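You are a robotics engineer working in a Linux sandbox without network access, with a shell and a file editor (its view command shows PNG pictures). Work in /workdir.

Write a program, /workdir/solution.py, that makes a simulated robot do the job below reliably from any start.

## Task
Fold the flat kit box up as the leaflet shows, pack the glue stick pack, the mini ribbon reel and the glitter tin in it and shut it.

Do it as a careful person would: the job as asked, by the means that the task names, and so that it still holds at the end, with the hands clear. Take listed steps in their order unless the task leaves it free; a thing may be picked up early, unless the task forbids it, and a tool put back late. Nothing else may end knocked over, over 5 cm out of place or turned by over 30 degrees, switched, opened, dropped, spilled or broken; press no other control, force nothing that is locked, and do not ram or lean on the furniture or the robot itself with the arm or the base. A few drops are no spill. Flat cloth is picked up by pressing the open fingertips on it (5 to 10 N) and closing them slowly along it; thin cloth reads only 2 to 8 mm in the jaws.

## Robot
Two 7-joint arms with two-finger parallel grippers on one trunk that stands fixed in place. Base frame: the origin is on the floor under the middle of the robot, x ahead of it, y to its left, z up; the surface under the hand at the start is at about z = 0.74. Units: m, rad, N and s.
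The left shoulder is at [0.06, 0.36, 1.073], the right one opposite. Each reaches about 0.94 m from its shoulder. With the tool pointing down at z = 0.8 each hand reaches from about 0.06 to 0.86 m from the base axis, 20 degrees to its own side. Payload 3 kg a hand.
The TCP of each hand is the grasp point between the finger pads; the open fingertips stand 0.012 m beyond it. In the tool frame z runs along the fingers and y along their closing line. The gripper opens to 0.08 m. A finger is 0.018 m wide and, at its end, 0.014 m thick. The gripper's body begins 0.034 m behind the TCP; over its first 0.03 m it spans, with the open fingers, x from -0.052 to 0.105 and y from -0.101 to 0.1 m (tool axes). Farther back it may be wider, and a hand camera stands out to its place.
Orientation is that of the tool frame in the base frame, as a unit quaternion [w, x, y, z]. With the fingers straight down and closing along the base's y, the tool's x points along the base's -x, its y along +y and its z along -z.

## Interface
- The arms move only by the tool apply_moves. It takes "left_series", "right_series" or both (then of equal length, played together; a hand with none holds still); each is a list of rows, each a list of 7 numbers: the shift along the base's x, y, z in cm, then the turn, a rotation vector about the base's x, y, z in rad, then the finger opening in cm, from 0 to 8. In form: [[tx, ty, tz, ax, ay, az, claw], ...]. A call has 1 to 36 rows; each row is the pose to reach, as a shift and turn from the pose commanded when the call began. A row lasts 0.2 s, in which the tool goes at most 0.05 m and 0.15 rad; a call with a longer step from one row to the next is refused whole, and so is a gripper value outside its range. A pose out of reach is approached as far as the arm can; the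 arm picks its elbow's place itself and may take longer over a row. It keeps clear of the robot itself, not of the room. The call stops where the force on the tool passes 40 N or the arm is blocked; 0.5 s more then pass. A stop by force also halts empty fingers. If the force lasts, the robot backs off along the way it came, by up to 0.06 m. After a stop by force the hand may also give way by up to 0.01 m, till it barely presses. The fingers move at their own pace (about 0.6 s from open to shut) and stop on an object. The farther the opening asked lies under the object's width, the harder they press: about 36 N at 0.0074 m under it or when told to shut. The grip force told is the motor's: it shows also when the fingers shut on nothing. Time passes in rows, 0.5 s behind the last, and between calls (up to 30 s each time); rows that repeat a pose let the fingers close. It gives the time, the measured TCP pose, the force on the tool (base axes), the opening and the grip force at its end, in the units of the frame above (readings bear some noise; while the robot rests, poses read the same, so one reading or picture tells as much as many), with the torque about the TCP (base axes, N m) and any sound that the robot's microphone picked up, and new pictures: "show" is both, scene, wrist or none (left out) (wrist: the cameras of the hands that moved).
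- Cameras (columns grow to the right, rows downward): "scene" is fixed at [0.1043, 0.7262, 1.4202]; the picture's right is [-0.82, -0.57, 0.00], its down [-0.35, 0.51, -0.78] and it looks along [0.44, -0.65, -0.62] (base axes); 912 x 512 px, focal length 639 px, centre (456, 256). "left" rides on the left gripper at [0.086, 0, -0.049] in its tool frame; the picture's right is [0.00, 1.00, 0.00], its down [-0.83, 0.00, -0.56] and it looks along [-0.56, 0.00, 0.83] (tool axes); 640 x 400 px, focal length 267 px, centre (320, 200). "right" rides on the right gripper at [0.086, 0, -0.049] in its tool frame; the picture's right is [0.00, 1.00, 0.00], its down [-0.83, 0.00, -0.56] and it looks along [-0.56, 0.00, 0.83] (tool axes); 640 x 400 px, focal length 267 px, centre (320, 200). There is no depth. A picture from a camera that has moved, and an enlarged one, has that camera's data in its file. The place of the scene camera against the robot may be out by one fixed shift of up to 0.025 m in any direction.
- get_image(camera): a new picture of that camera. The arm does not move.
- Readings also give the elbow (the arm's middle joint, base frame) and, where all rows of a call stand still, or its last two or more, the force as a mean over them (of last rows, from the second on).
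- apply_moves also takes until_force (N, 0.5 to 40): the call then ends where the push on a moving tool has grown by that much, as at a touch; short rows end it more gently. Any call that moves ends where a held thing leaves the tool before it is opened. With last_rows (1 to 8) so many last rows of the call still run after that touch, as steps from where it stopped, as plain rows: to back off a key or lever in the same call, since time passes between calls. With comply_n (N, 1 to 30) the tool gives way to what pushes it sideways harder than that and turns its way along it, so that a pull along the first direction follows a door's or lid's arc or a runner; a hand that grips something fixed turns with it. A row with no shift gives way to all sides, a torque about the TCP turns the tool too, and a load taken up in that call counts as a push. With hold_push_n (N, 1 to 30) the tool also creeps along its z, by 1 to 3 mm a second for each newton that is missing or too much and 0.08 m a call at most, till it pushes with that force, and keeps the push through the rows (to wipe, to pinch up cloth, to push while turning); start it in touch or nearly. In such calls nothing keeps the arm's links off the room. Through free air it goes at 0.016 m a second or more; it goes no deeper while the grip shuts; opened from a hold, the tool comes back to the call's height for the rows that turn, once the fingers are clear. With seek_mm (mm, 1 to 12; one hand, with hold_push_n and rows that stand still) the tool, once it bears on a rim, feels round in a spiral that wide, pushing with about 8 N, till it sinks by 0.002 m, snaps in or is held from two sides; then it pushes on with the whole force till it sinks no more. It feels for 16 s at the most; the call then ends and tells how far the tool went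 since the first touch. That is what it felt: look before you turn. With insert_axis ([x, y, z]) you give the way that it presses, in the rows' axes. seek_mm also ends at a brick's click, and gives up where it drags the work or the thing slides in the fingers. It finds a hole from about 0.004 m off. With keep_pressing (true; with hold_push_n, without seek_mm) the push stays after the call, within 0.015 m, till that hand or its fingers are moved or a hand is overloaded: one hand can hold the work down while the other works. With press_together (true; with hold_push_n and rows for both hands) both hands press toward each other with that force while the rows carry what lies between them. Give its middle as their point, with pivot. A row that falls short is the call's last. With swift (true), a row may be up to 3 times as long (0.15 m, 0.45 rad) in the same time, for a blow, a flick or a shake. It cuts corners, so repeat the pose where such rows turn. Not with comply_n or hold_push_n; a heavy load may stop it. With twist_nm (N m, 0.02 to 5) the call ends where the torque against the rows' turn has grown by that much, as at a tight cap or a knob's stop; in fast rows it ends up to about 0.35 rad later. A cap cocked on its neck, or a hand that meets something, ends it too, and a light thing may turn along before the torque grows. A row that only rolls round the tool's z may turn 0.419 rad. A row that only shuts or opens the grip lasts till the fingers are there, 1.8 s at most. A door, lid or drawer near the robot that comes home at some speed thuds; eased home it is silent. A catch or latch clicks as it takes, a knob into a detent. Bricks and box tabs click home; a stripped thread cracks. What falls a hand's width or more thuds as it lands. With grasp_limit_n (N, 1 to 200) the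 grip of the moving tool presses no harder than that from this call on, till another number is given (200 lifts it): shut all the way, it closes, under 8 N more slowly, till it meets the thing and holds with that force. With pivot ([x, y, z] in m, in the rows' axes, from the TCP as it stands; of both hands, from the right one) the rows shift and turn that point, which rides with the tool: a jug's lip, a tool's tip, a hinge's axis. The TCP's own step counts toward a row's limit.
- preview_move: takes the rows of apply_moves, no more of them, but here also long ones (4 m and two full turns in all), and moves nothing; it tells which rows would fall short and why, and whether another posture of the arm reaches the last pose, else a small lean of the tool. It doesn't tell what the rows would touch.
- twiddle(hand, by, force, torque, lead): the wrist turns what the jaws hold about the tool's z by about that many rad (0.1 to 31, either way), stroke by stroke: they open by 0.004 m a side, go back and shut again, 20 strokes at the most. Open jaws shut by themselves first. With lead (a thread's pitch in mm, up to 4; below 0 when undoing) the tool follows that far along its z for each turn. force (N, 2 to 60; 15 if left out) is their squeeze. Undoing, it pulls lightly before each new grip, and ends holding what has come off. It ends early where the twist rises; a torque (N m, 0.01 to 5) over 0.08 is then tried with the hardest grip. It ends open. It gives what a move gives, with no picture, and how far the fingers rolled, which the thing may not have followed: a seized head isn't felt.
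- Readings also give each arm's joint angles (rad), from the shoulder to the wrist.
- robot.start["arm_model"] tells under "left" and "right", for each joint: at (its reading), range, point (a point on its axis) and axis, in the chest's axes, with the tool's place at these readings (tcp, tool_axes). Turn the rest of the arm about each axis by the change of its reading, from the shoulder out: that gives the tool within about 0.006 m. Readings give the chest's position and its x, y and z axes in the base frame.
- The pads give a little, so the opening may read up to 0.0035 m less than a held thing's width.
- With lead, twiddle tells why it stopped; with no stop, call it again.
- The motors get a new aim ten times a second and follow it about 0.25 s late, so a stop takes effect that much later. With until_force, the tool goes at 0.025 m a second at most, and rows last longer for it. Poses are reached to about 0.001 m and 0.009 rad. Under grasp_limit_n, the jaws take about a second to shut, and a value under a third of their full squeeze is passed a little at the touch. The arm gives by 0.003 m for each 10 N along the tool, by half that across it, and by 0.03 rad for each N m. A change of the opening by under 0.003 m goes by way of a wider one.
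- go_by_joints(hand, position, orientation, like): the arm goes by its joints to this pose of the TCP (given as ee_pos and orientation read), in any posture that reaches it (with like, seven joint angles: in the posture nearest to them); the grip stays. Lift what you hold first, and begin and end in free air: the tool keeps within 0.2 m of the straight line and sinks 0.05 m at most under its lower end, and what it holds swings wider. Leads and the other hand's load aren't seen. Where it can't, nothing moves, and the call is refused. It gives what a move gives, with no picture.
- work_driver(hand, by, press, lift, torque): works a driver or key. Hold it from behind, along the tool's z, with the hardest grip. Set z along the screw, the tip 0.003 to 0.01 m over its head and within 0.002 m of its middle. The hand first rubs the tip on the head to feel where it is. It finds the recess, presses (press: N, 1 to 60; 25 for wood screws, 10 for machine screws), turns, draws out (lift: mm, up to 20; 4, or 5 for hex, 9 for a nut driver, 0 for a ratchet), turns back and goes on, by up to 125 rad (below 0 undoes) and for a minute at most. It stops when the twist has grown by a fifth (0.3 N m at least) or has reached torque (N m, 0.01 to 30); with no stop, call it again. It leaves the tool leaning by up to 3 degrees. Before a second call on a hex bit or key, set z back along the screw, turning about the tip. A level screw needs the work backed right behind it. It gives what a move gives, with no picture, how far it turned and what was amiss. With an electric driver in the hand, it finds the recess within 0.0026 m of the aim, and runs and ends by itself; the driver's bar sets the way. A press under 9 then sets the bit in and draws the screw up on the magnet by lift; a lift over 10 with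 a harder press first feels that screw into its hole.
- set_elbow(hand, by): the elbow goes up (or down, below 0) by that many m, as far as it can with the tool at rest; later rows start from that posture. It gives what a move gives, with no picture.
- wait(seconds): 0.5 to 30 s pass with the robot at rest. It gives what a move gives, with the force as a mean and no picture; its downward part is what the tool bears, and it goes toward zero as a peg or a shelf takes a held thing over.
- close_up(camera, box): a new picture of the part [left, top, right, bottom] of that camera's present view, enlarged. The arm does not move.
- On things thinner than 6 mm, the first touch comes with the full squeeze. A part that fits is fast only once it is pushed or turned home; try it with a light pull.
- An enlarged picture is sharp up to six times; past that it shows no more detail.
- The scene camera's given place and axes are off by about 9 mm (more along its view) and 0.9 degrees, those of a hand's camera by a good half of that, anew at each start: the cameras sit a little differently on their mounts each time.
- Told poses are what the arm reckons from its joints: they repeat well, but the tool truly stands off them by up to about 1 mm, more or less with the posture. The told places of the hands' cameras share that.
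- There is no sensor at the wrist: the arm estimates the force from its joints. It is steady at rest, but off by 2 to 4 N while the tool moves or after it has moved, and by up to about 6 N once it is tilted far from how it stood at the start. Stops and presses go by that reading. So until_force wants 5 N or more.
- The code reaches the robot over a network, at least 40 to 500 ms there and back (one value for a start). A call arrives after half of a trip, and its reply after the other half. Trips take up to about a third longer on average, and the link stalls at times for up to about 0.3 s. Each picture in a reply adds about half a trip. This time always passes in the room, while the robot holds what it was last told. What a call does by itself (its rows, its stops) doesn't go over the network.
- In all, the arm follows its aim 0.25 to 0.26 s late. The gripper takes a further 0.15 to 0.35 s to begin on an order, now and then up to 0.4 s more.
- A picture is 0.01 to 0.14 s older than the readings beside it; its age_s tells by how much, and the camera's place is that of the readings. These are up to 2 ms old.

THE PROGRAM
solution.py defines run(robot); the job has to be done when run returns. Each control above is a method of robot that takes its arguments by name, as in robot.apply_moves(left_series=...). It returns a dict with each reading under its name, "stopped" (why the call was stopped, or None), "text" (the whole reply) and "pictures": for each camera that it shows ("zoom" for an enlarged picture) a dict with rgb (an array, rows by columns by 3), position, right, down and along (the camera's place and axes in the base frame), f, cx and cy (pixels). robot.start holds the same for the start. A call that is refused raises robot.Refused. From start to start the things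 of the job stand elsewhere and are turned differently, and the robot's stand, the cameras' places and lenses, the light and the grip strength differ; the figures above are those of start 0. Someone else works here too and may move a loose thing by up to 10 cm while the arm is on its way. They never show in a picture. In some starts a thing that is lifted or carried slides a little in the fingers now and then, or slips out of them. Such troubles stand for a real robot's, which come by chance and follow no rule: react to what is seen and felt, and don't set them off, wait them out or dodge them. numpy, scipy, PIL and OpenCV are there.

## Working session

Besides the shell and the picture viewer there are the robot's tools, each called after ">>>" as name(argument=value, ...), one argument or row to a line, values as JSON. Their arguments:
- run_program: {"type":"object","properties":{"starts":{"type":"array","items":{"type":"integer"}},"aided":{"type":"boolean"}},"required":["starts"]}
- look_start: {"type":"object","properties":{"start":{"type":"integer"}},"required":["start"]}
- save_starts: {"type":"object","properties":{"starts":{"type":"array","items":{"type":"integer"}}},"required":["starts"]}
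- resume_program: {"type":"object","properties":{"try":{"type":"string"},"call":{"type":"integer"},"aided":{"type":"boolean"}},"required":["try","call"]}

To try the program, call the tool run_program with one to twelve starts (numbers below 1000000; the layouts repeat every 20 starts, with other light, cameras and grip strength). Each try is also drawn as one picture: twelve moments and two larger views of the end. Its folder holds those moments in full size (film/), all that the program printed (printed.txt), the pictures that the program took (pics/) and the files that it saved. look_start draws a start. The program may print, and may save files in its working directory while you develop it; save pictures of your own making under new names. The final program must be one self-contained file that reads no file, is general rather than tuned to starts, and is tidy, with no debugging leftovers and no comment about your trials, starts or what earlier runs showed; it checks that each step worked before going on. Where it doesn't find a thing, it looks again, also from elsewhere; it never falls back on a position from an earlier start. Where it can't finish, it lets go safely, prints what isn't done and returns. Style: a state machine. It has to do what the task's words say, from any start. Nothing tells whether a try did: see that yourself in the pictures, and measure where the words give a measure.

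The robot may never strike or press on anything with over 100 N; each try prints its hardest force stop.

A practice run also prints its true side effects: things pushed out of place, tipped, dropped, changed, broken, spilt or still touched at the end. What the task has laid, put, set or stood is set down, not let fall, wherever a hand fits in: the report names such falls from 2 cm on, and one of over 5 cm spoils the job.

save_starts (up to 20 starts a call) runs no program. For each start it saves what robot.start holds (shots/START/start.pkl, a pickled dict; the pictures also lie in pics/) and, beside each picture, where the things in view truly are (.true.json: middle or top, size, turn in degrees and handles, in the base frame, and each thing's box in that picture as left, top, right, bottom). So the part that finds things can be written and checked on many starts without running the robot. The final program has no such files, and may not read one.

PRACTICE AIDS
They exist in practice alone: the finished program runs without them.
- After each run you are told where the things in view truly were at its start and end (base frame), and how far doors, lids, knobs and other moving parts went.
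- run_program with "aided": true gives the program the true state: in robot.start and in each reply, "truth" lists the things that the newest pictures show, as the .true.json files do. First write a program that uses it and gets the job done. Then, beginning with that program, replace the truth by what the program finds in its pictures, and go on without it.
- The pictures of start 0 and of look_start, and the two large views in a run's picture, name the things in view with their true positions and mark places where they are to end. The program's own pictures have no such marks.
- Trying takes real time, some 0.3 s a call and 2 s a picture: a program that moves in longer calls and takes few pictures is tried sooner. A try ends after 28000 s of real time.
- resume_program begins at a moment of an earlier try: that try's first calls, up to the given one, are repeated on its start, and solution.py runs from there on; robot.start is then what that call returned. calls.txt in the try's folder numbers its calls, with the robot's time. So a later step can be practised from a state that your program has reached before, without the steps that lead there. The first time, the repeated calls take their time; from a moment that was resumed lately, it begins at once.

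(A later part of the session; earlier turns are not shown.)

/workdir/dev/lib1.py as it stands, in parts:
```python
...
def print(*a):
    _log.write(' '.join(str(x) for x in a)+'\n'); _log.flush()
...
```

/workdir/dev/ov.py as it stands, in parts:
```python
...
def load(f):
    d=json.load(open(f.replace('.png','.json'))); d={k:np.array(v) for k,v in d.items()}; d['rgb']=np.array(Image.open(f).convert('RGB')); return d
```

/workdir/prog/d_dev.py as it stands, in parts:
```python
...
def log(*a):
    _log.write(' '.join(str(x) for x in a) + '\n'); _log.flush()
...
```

View /tmp/a.png

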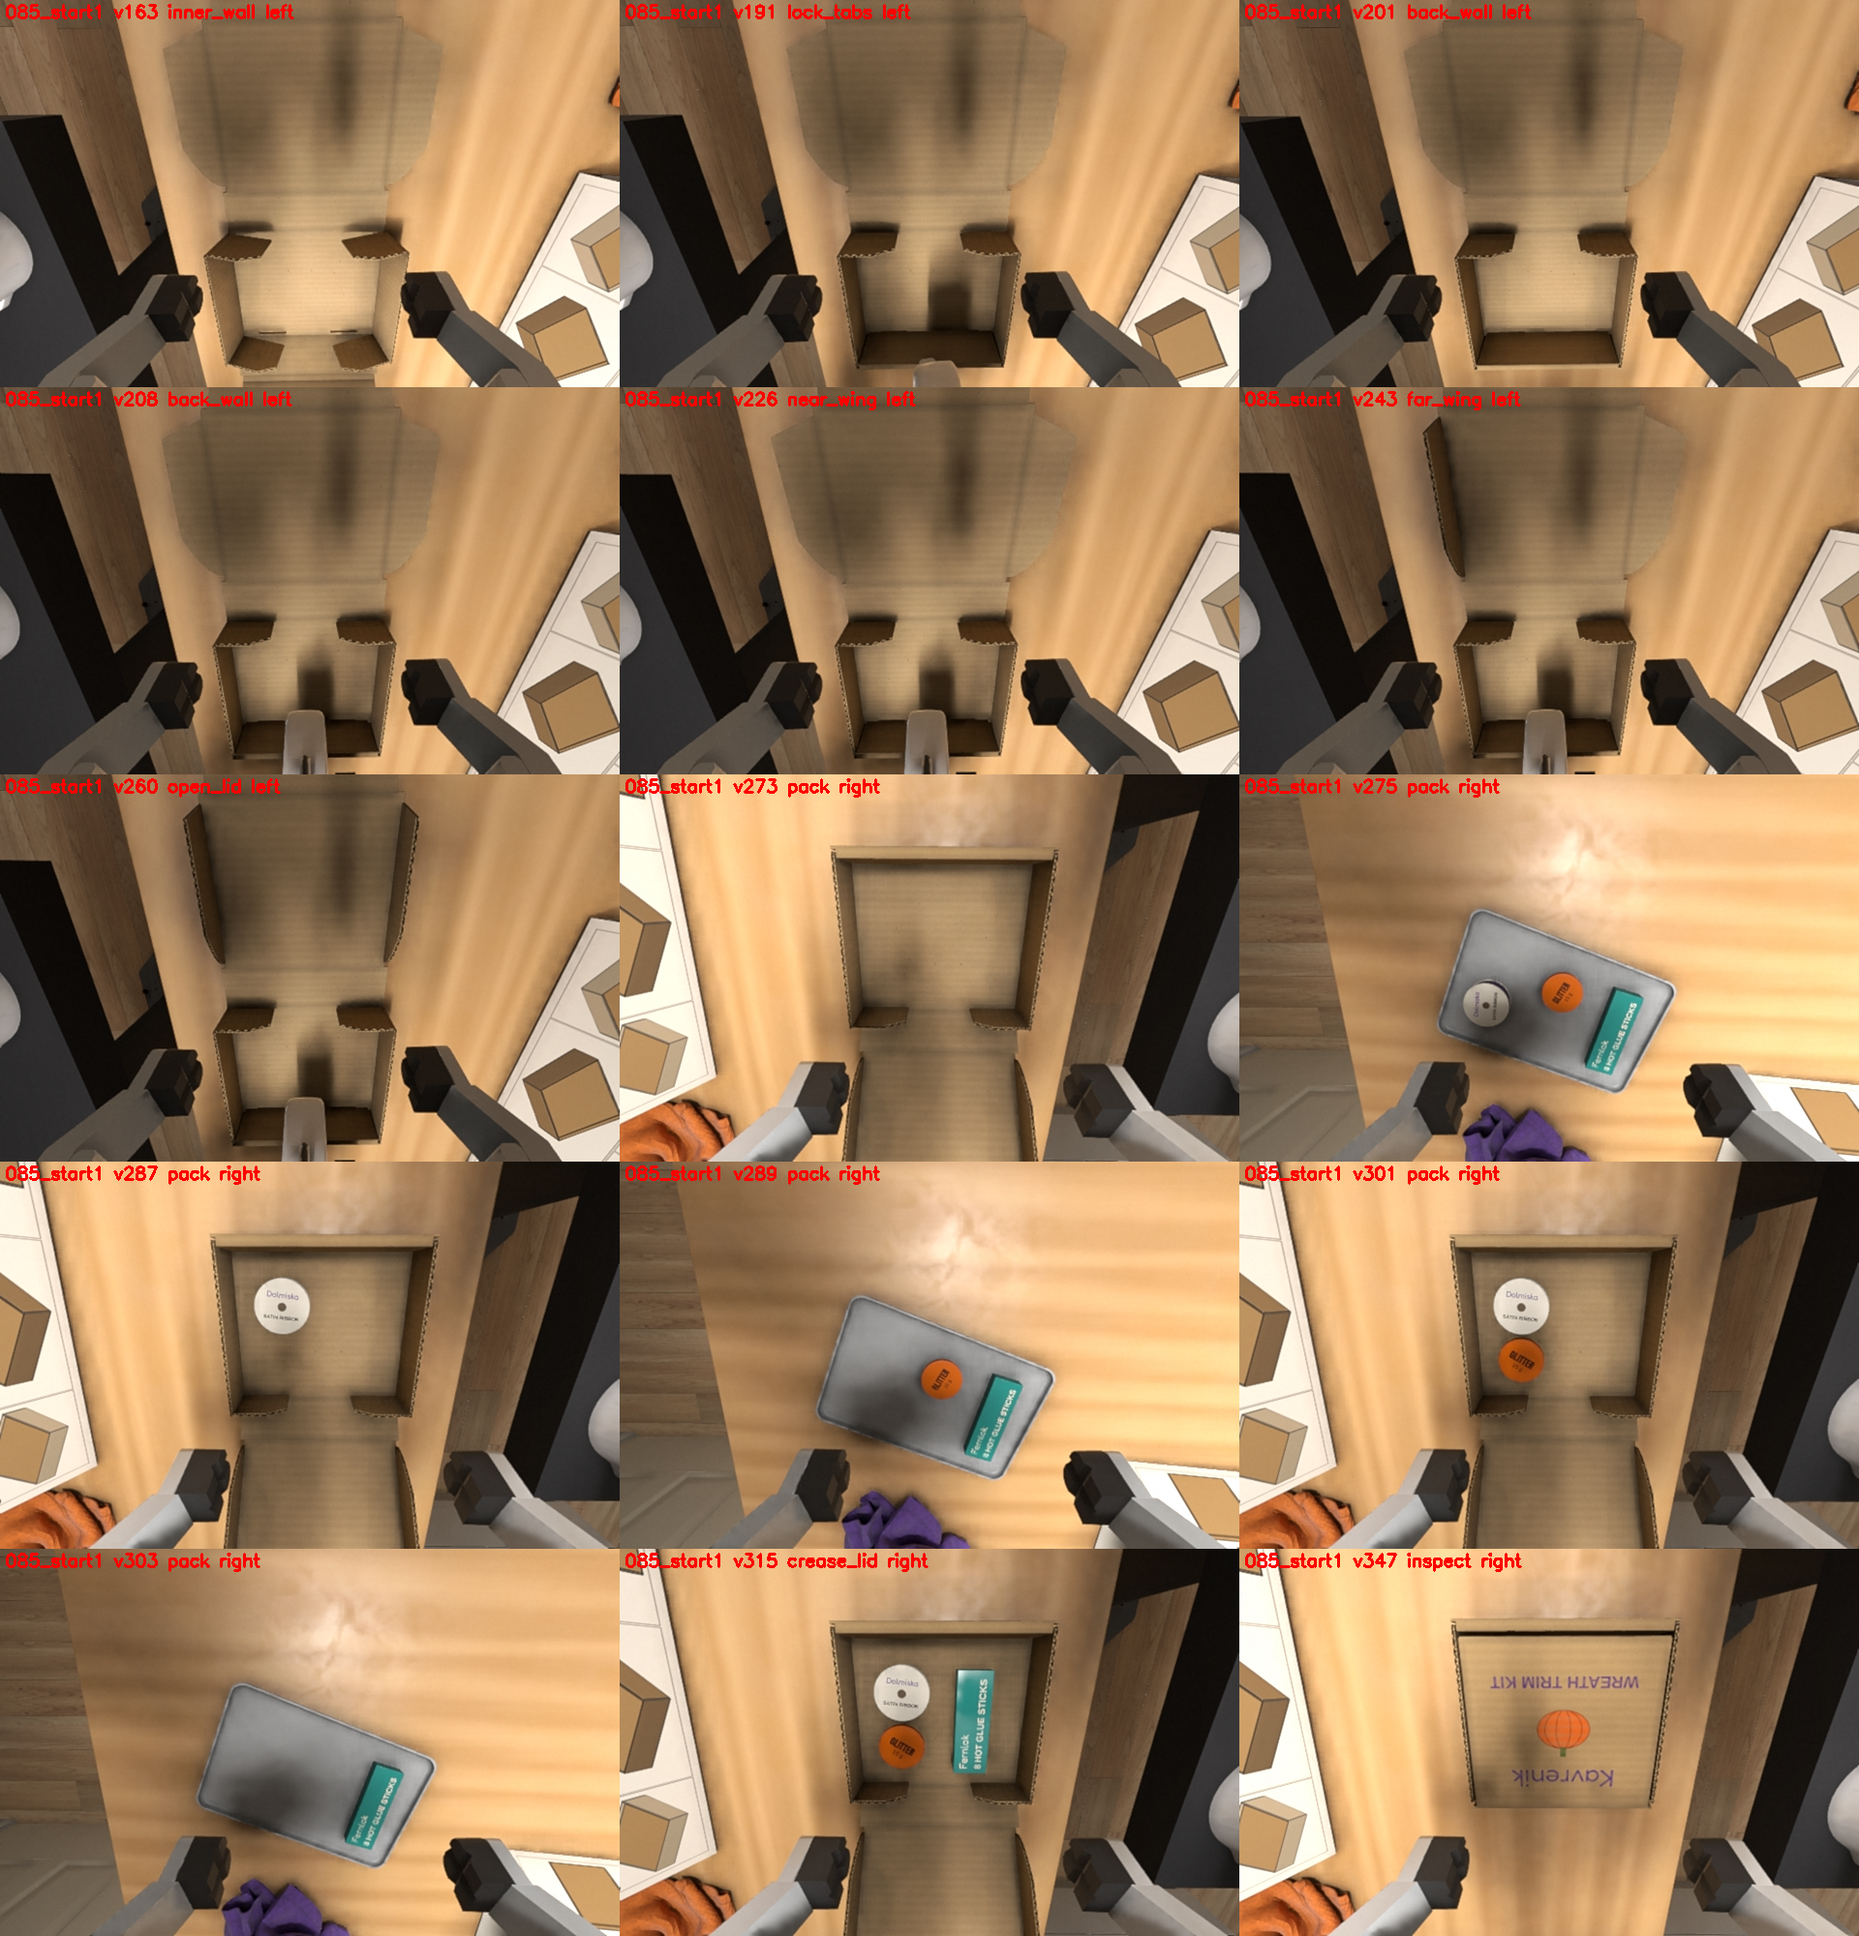

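View /tmp/b.png

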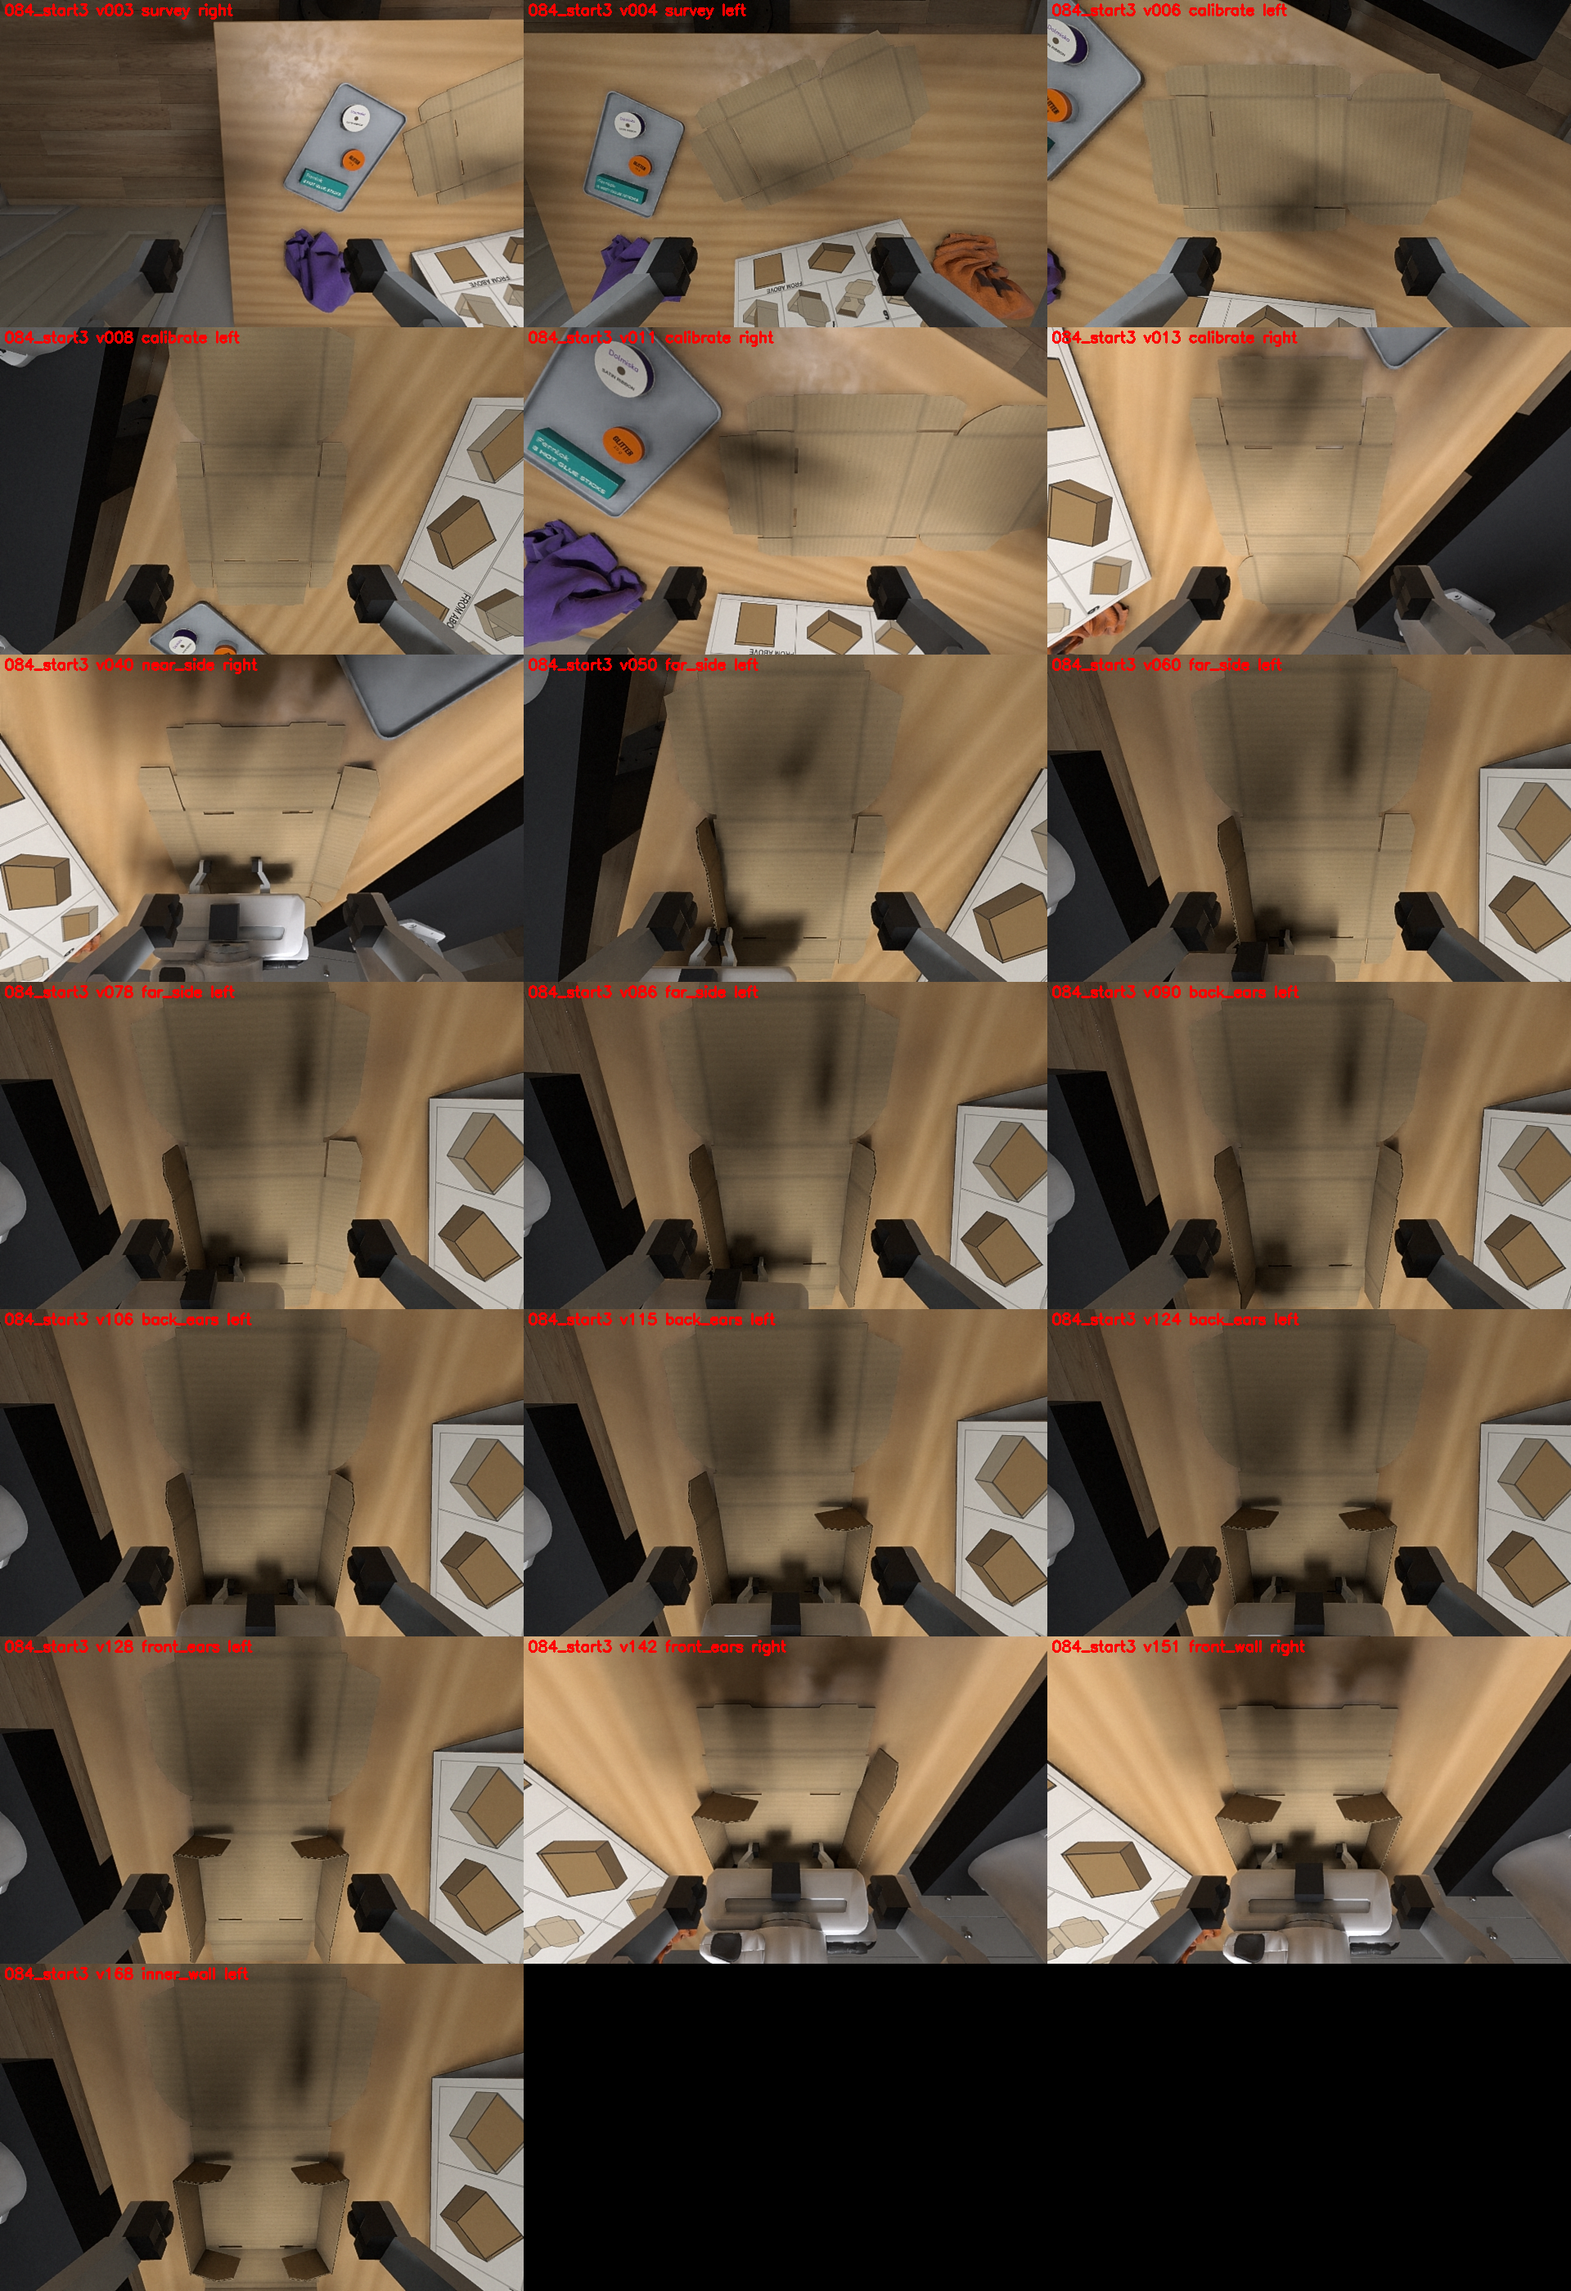

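```bash
cd /workdir; cat > /tmp/c.py <<'E'
import sys,pickle,cv2,numpy as np,glob
fs=['runs/084_start3/v004.pkl','runs/084_start3/v106.pkl','runs/084_start14/v004.pkl','runs/084_start9/v040.pkl','runs/085_start1/v226.pkl']
rows=[]
for f in fs:
    try: d=pickle.load(open(f,'rb'))
    except Exception as e: f=sorted(glob.glob(f[:-8]+'v*.pkl'))[6]; d=pickle.load(open(f,'rb'))
    im=cv2.imdecode(d['pic']['rgb'],1); print({k:v for k,v in d['pic'].items() if k!='rgb'})
    L=np.log(cv2.GaussianBlur(im.astype(np.float32),(0,0),1.0)+4)
    a=L[...,0]-L[...,1]; b=L[...,1]-L[...,2]
    g=lambda x,lo,hi: cv2.cvtColor(np.clip((x-lo)/(hi-lo)*255,0,255).astype(np.uint8),8)
    rows.append(np.hstack([im[:,:,::-1],g(a,.05,.45),g(b,.15,.65)]))
cv2.imwrite('/tmp/a.png',np.vstack(rows))
E
python3 /tmp/c.py
```

```text
{'position': array([0.3595, 0.2   , 1.2094]), 'right': array([-3.0e-04,  1.0e+00,  2.4e-03]), 'down': array([ 9.606e-01, -4.000e-04,  2.779e-01]), 'along': array([ 0.2779,  0.0023, -0.9606]), 'f': 267.1, 'cx': 320.0, 'cy': 200.0, 'age_s': 0.026}
{'position': array([0.4442, 0.5202, 0.9895]), 'right': array([ 1.    ,  0.0035, -0.004 ]), 'down': array([ 0.0047, -0.9271,  0.375 ]), 'along': array([-0.0024, -0.375 , -0.9271]), 'f': 267.1, 'cx': 320.0, 'cy': 200.0, 'age_s': 0.022}
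{'position': array([0.3602, 0.1999, 1.2088]), 'right': array([-3.2e-03,  1.0e+00, -5.0e-04]), 'down': array([0.9593, 0.0032, 0.2824]), 'along': array([ 2.825e-01,  4.000e-04, -9.593e-01]), 'f': 267.1, 'cx': 320.0, 'cy': 200.0, 'age_s': 0.024}
{'position': array([0.5899, 0.0463, 0.9401]), 'right': array([-9.985e-01, -5.420e-02, -1.000e-04]), 'down': array([-0.0403,  0.7406,  0.6708]), 'along': array([-0.0363,  0.6699, -0.7417]), 'f': 267.1, 'cx': 320.0, 'cy': 200.0, 'age_s': 0.033}
{'position': array([0.4443, 0.491 , 0.9896]), 'right': array([1.    , 0.0015, 0.0013]), 'down': array([ 9.000e-04, -9.253e-01,  3.792e-01]), 'along': array([ 0.0018, -0.3792, -0.9253]), 'f': 267.1, 'cx': 320.0, 'cy': 200.0, 'age_s': 0.038}
```

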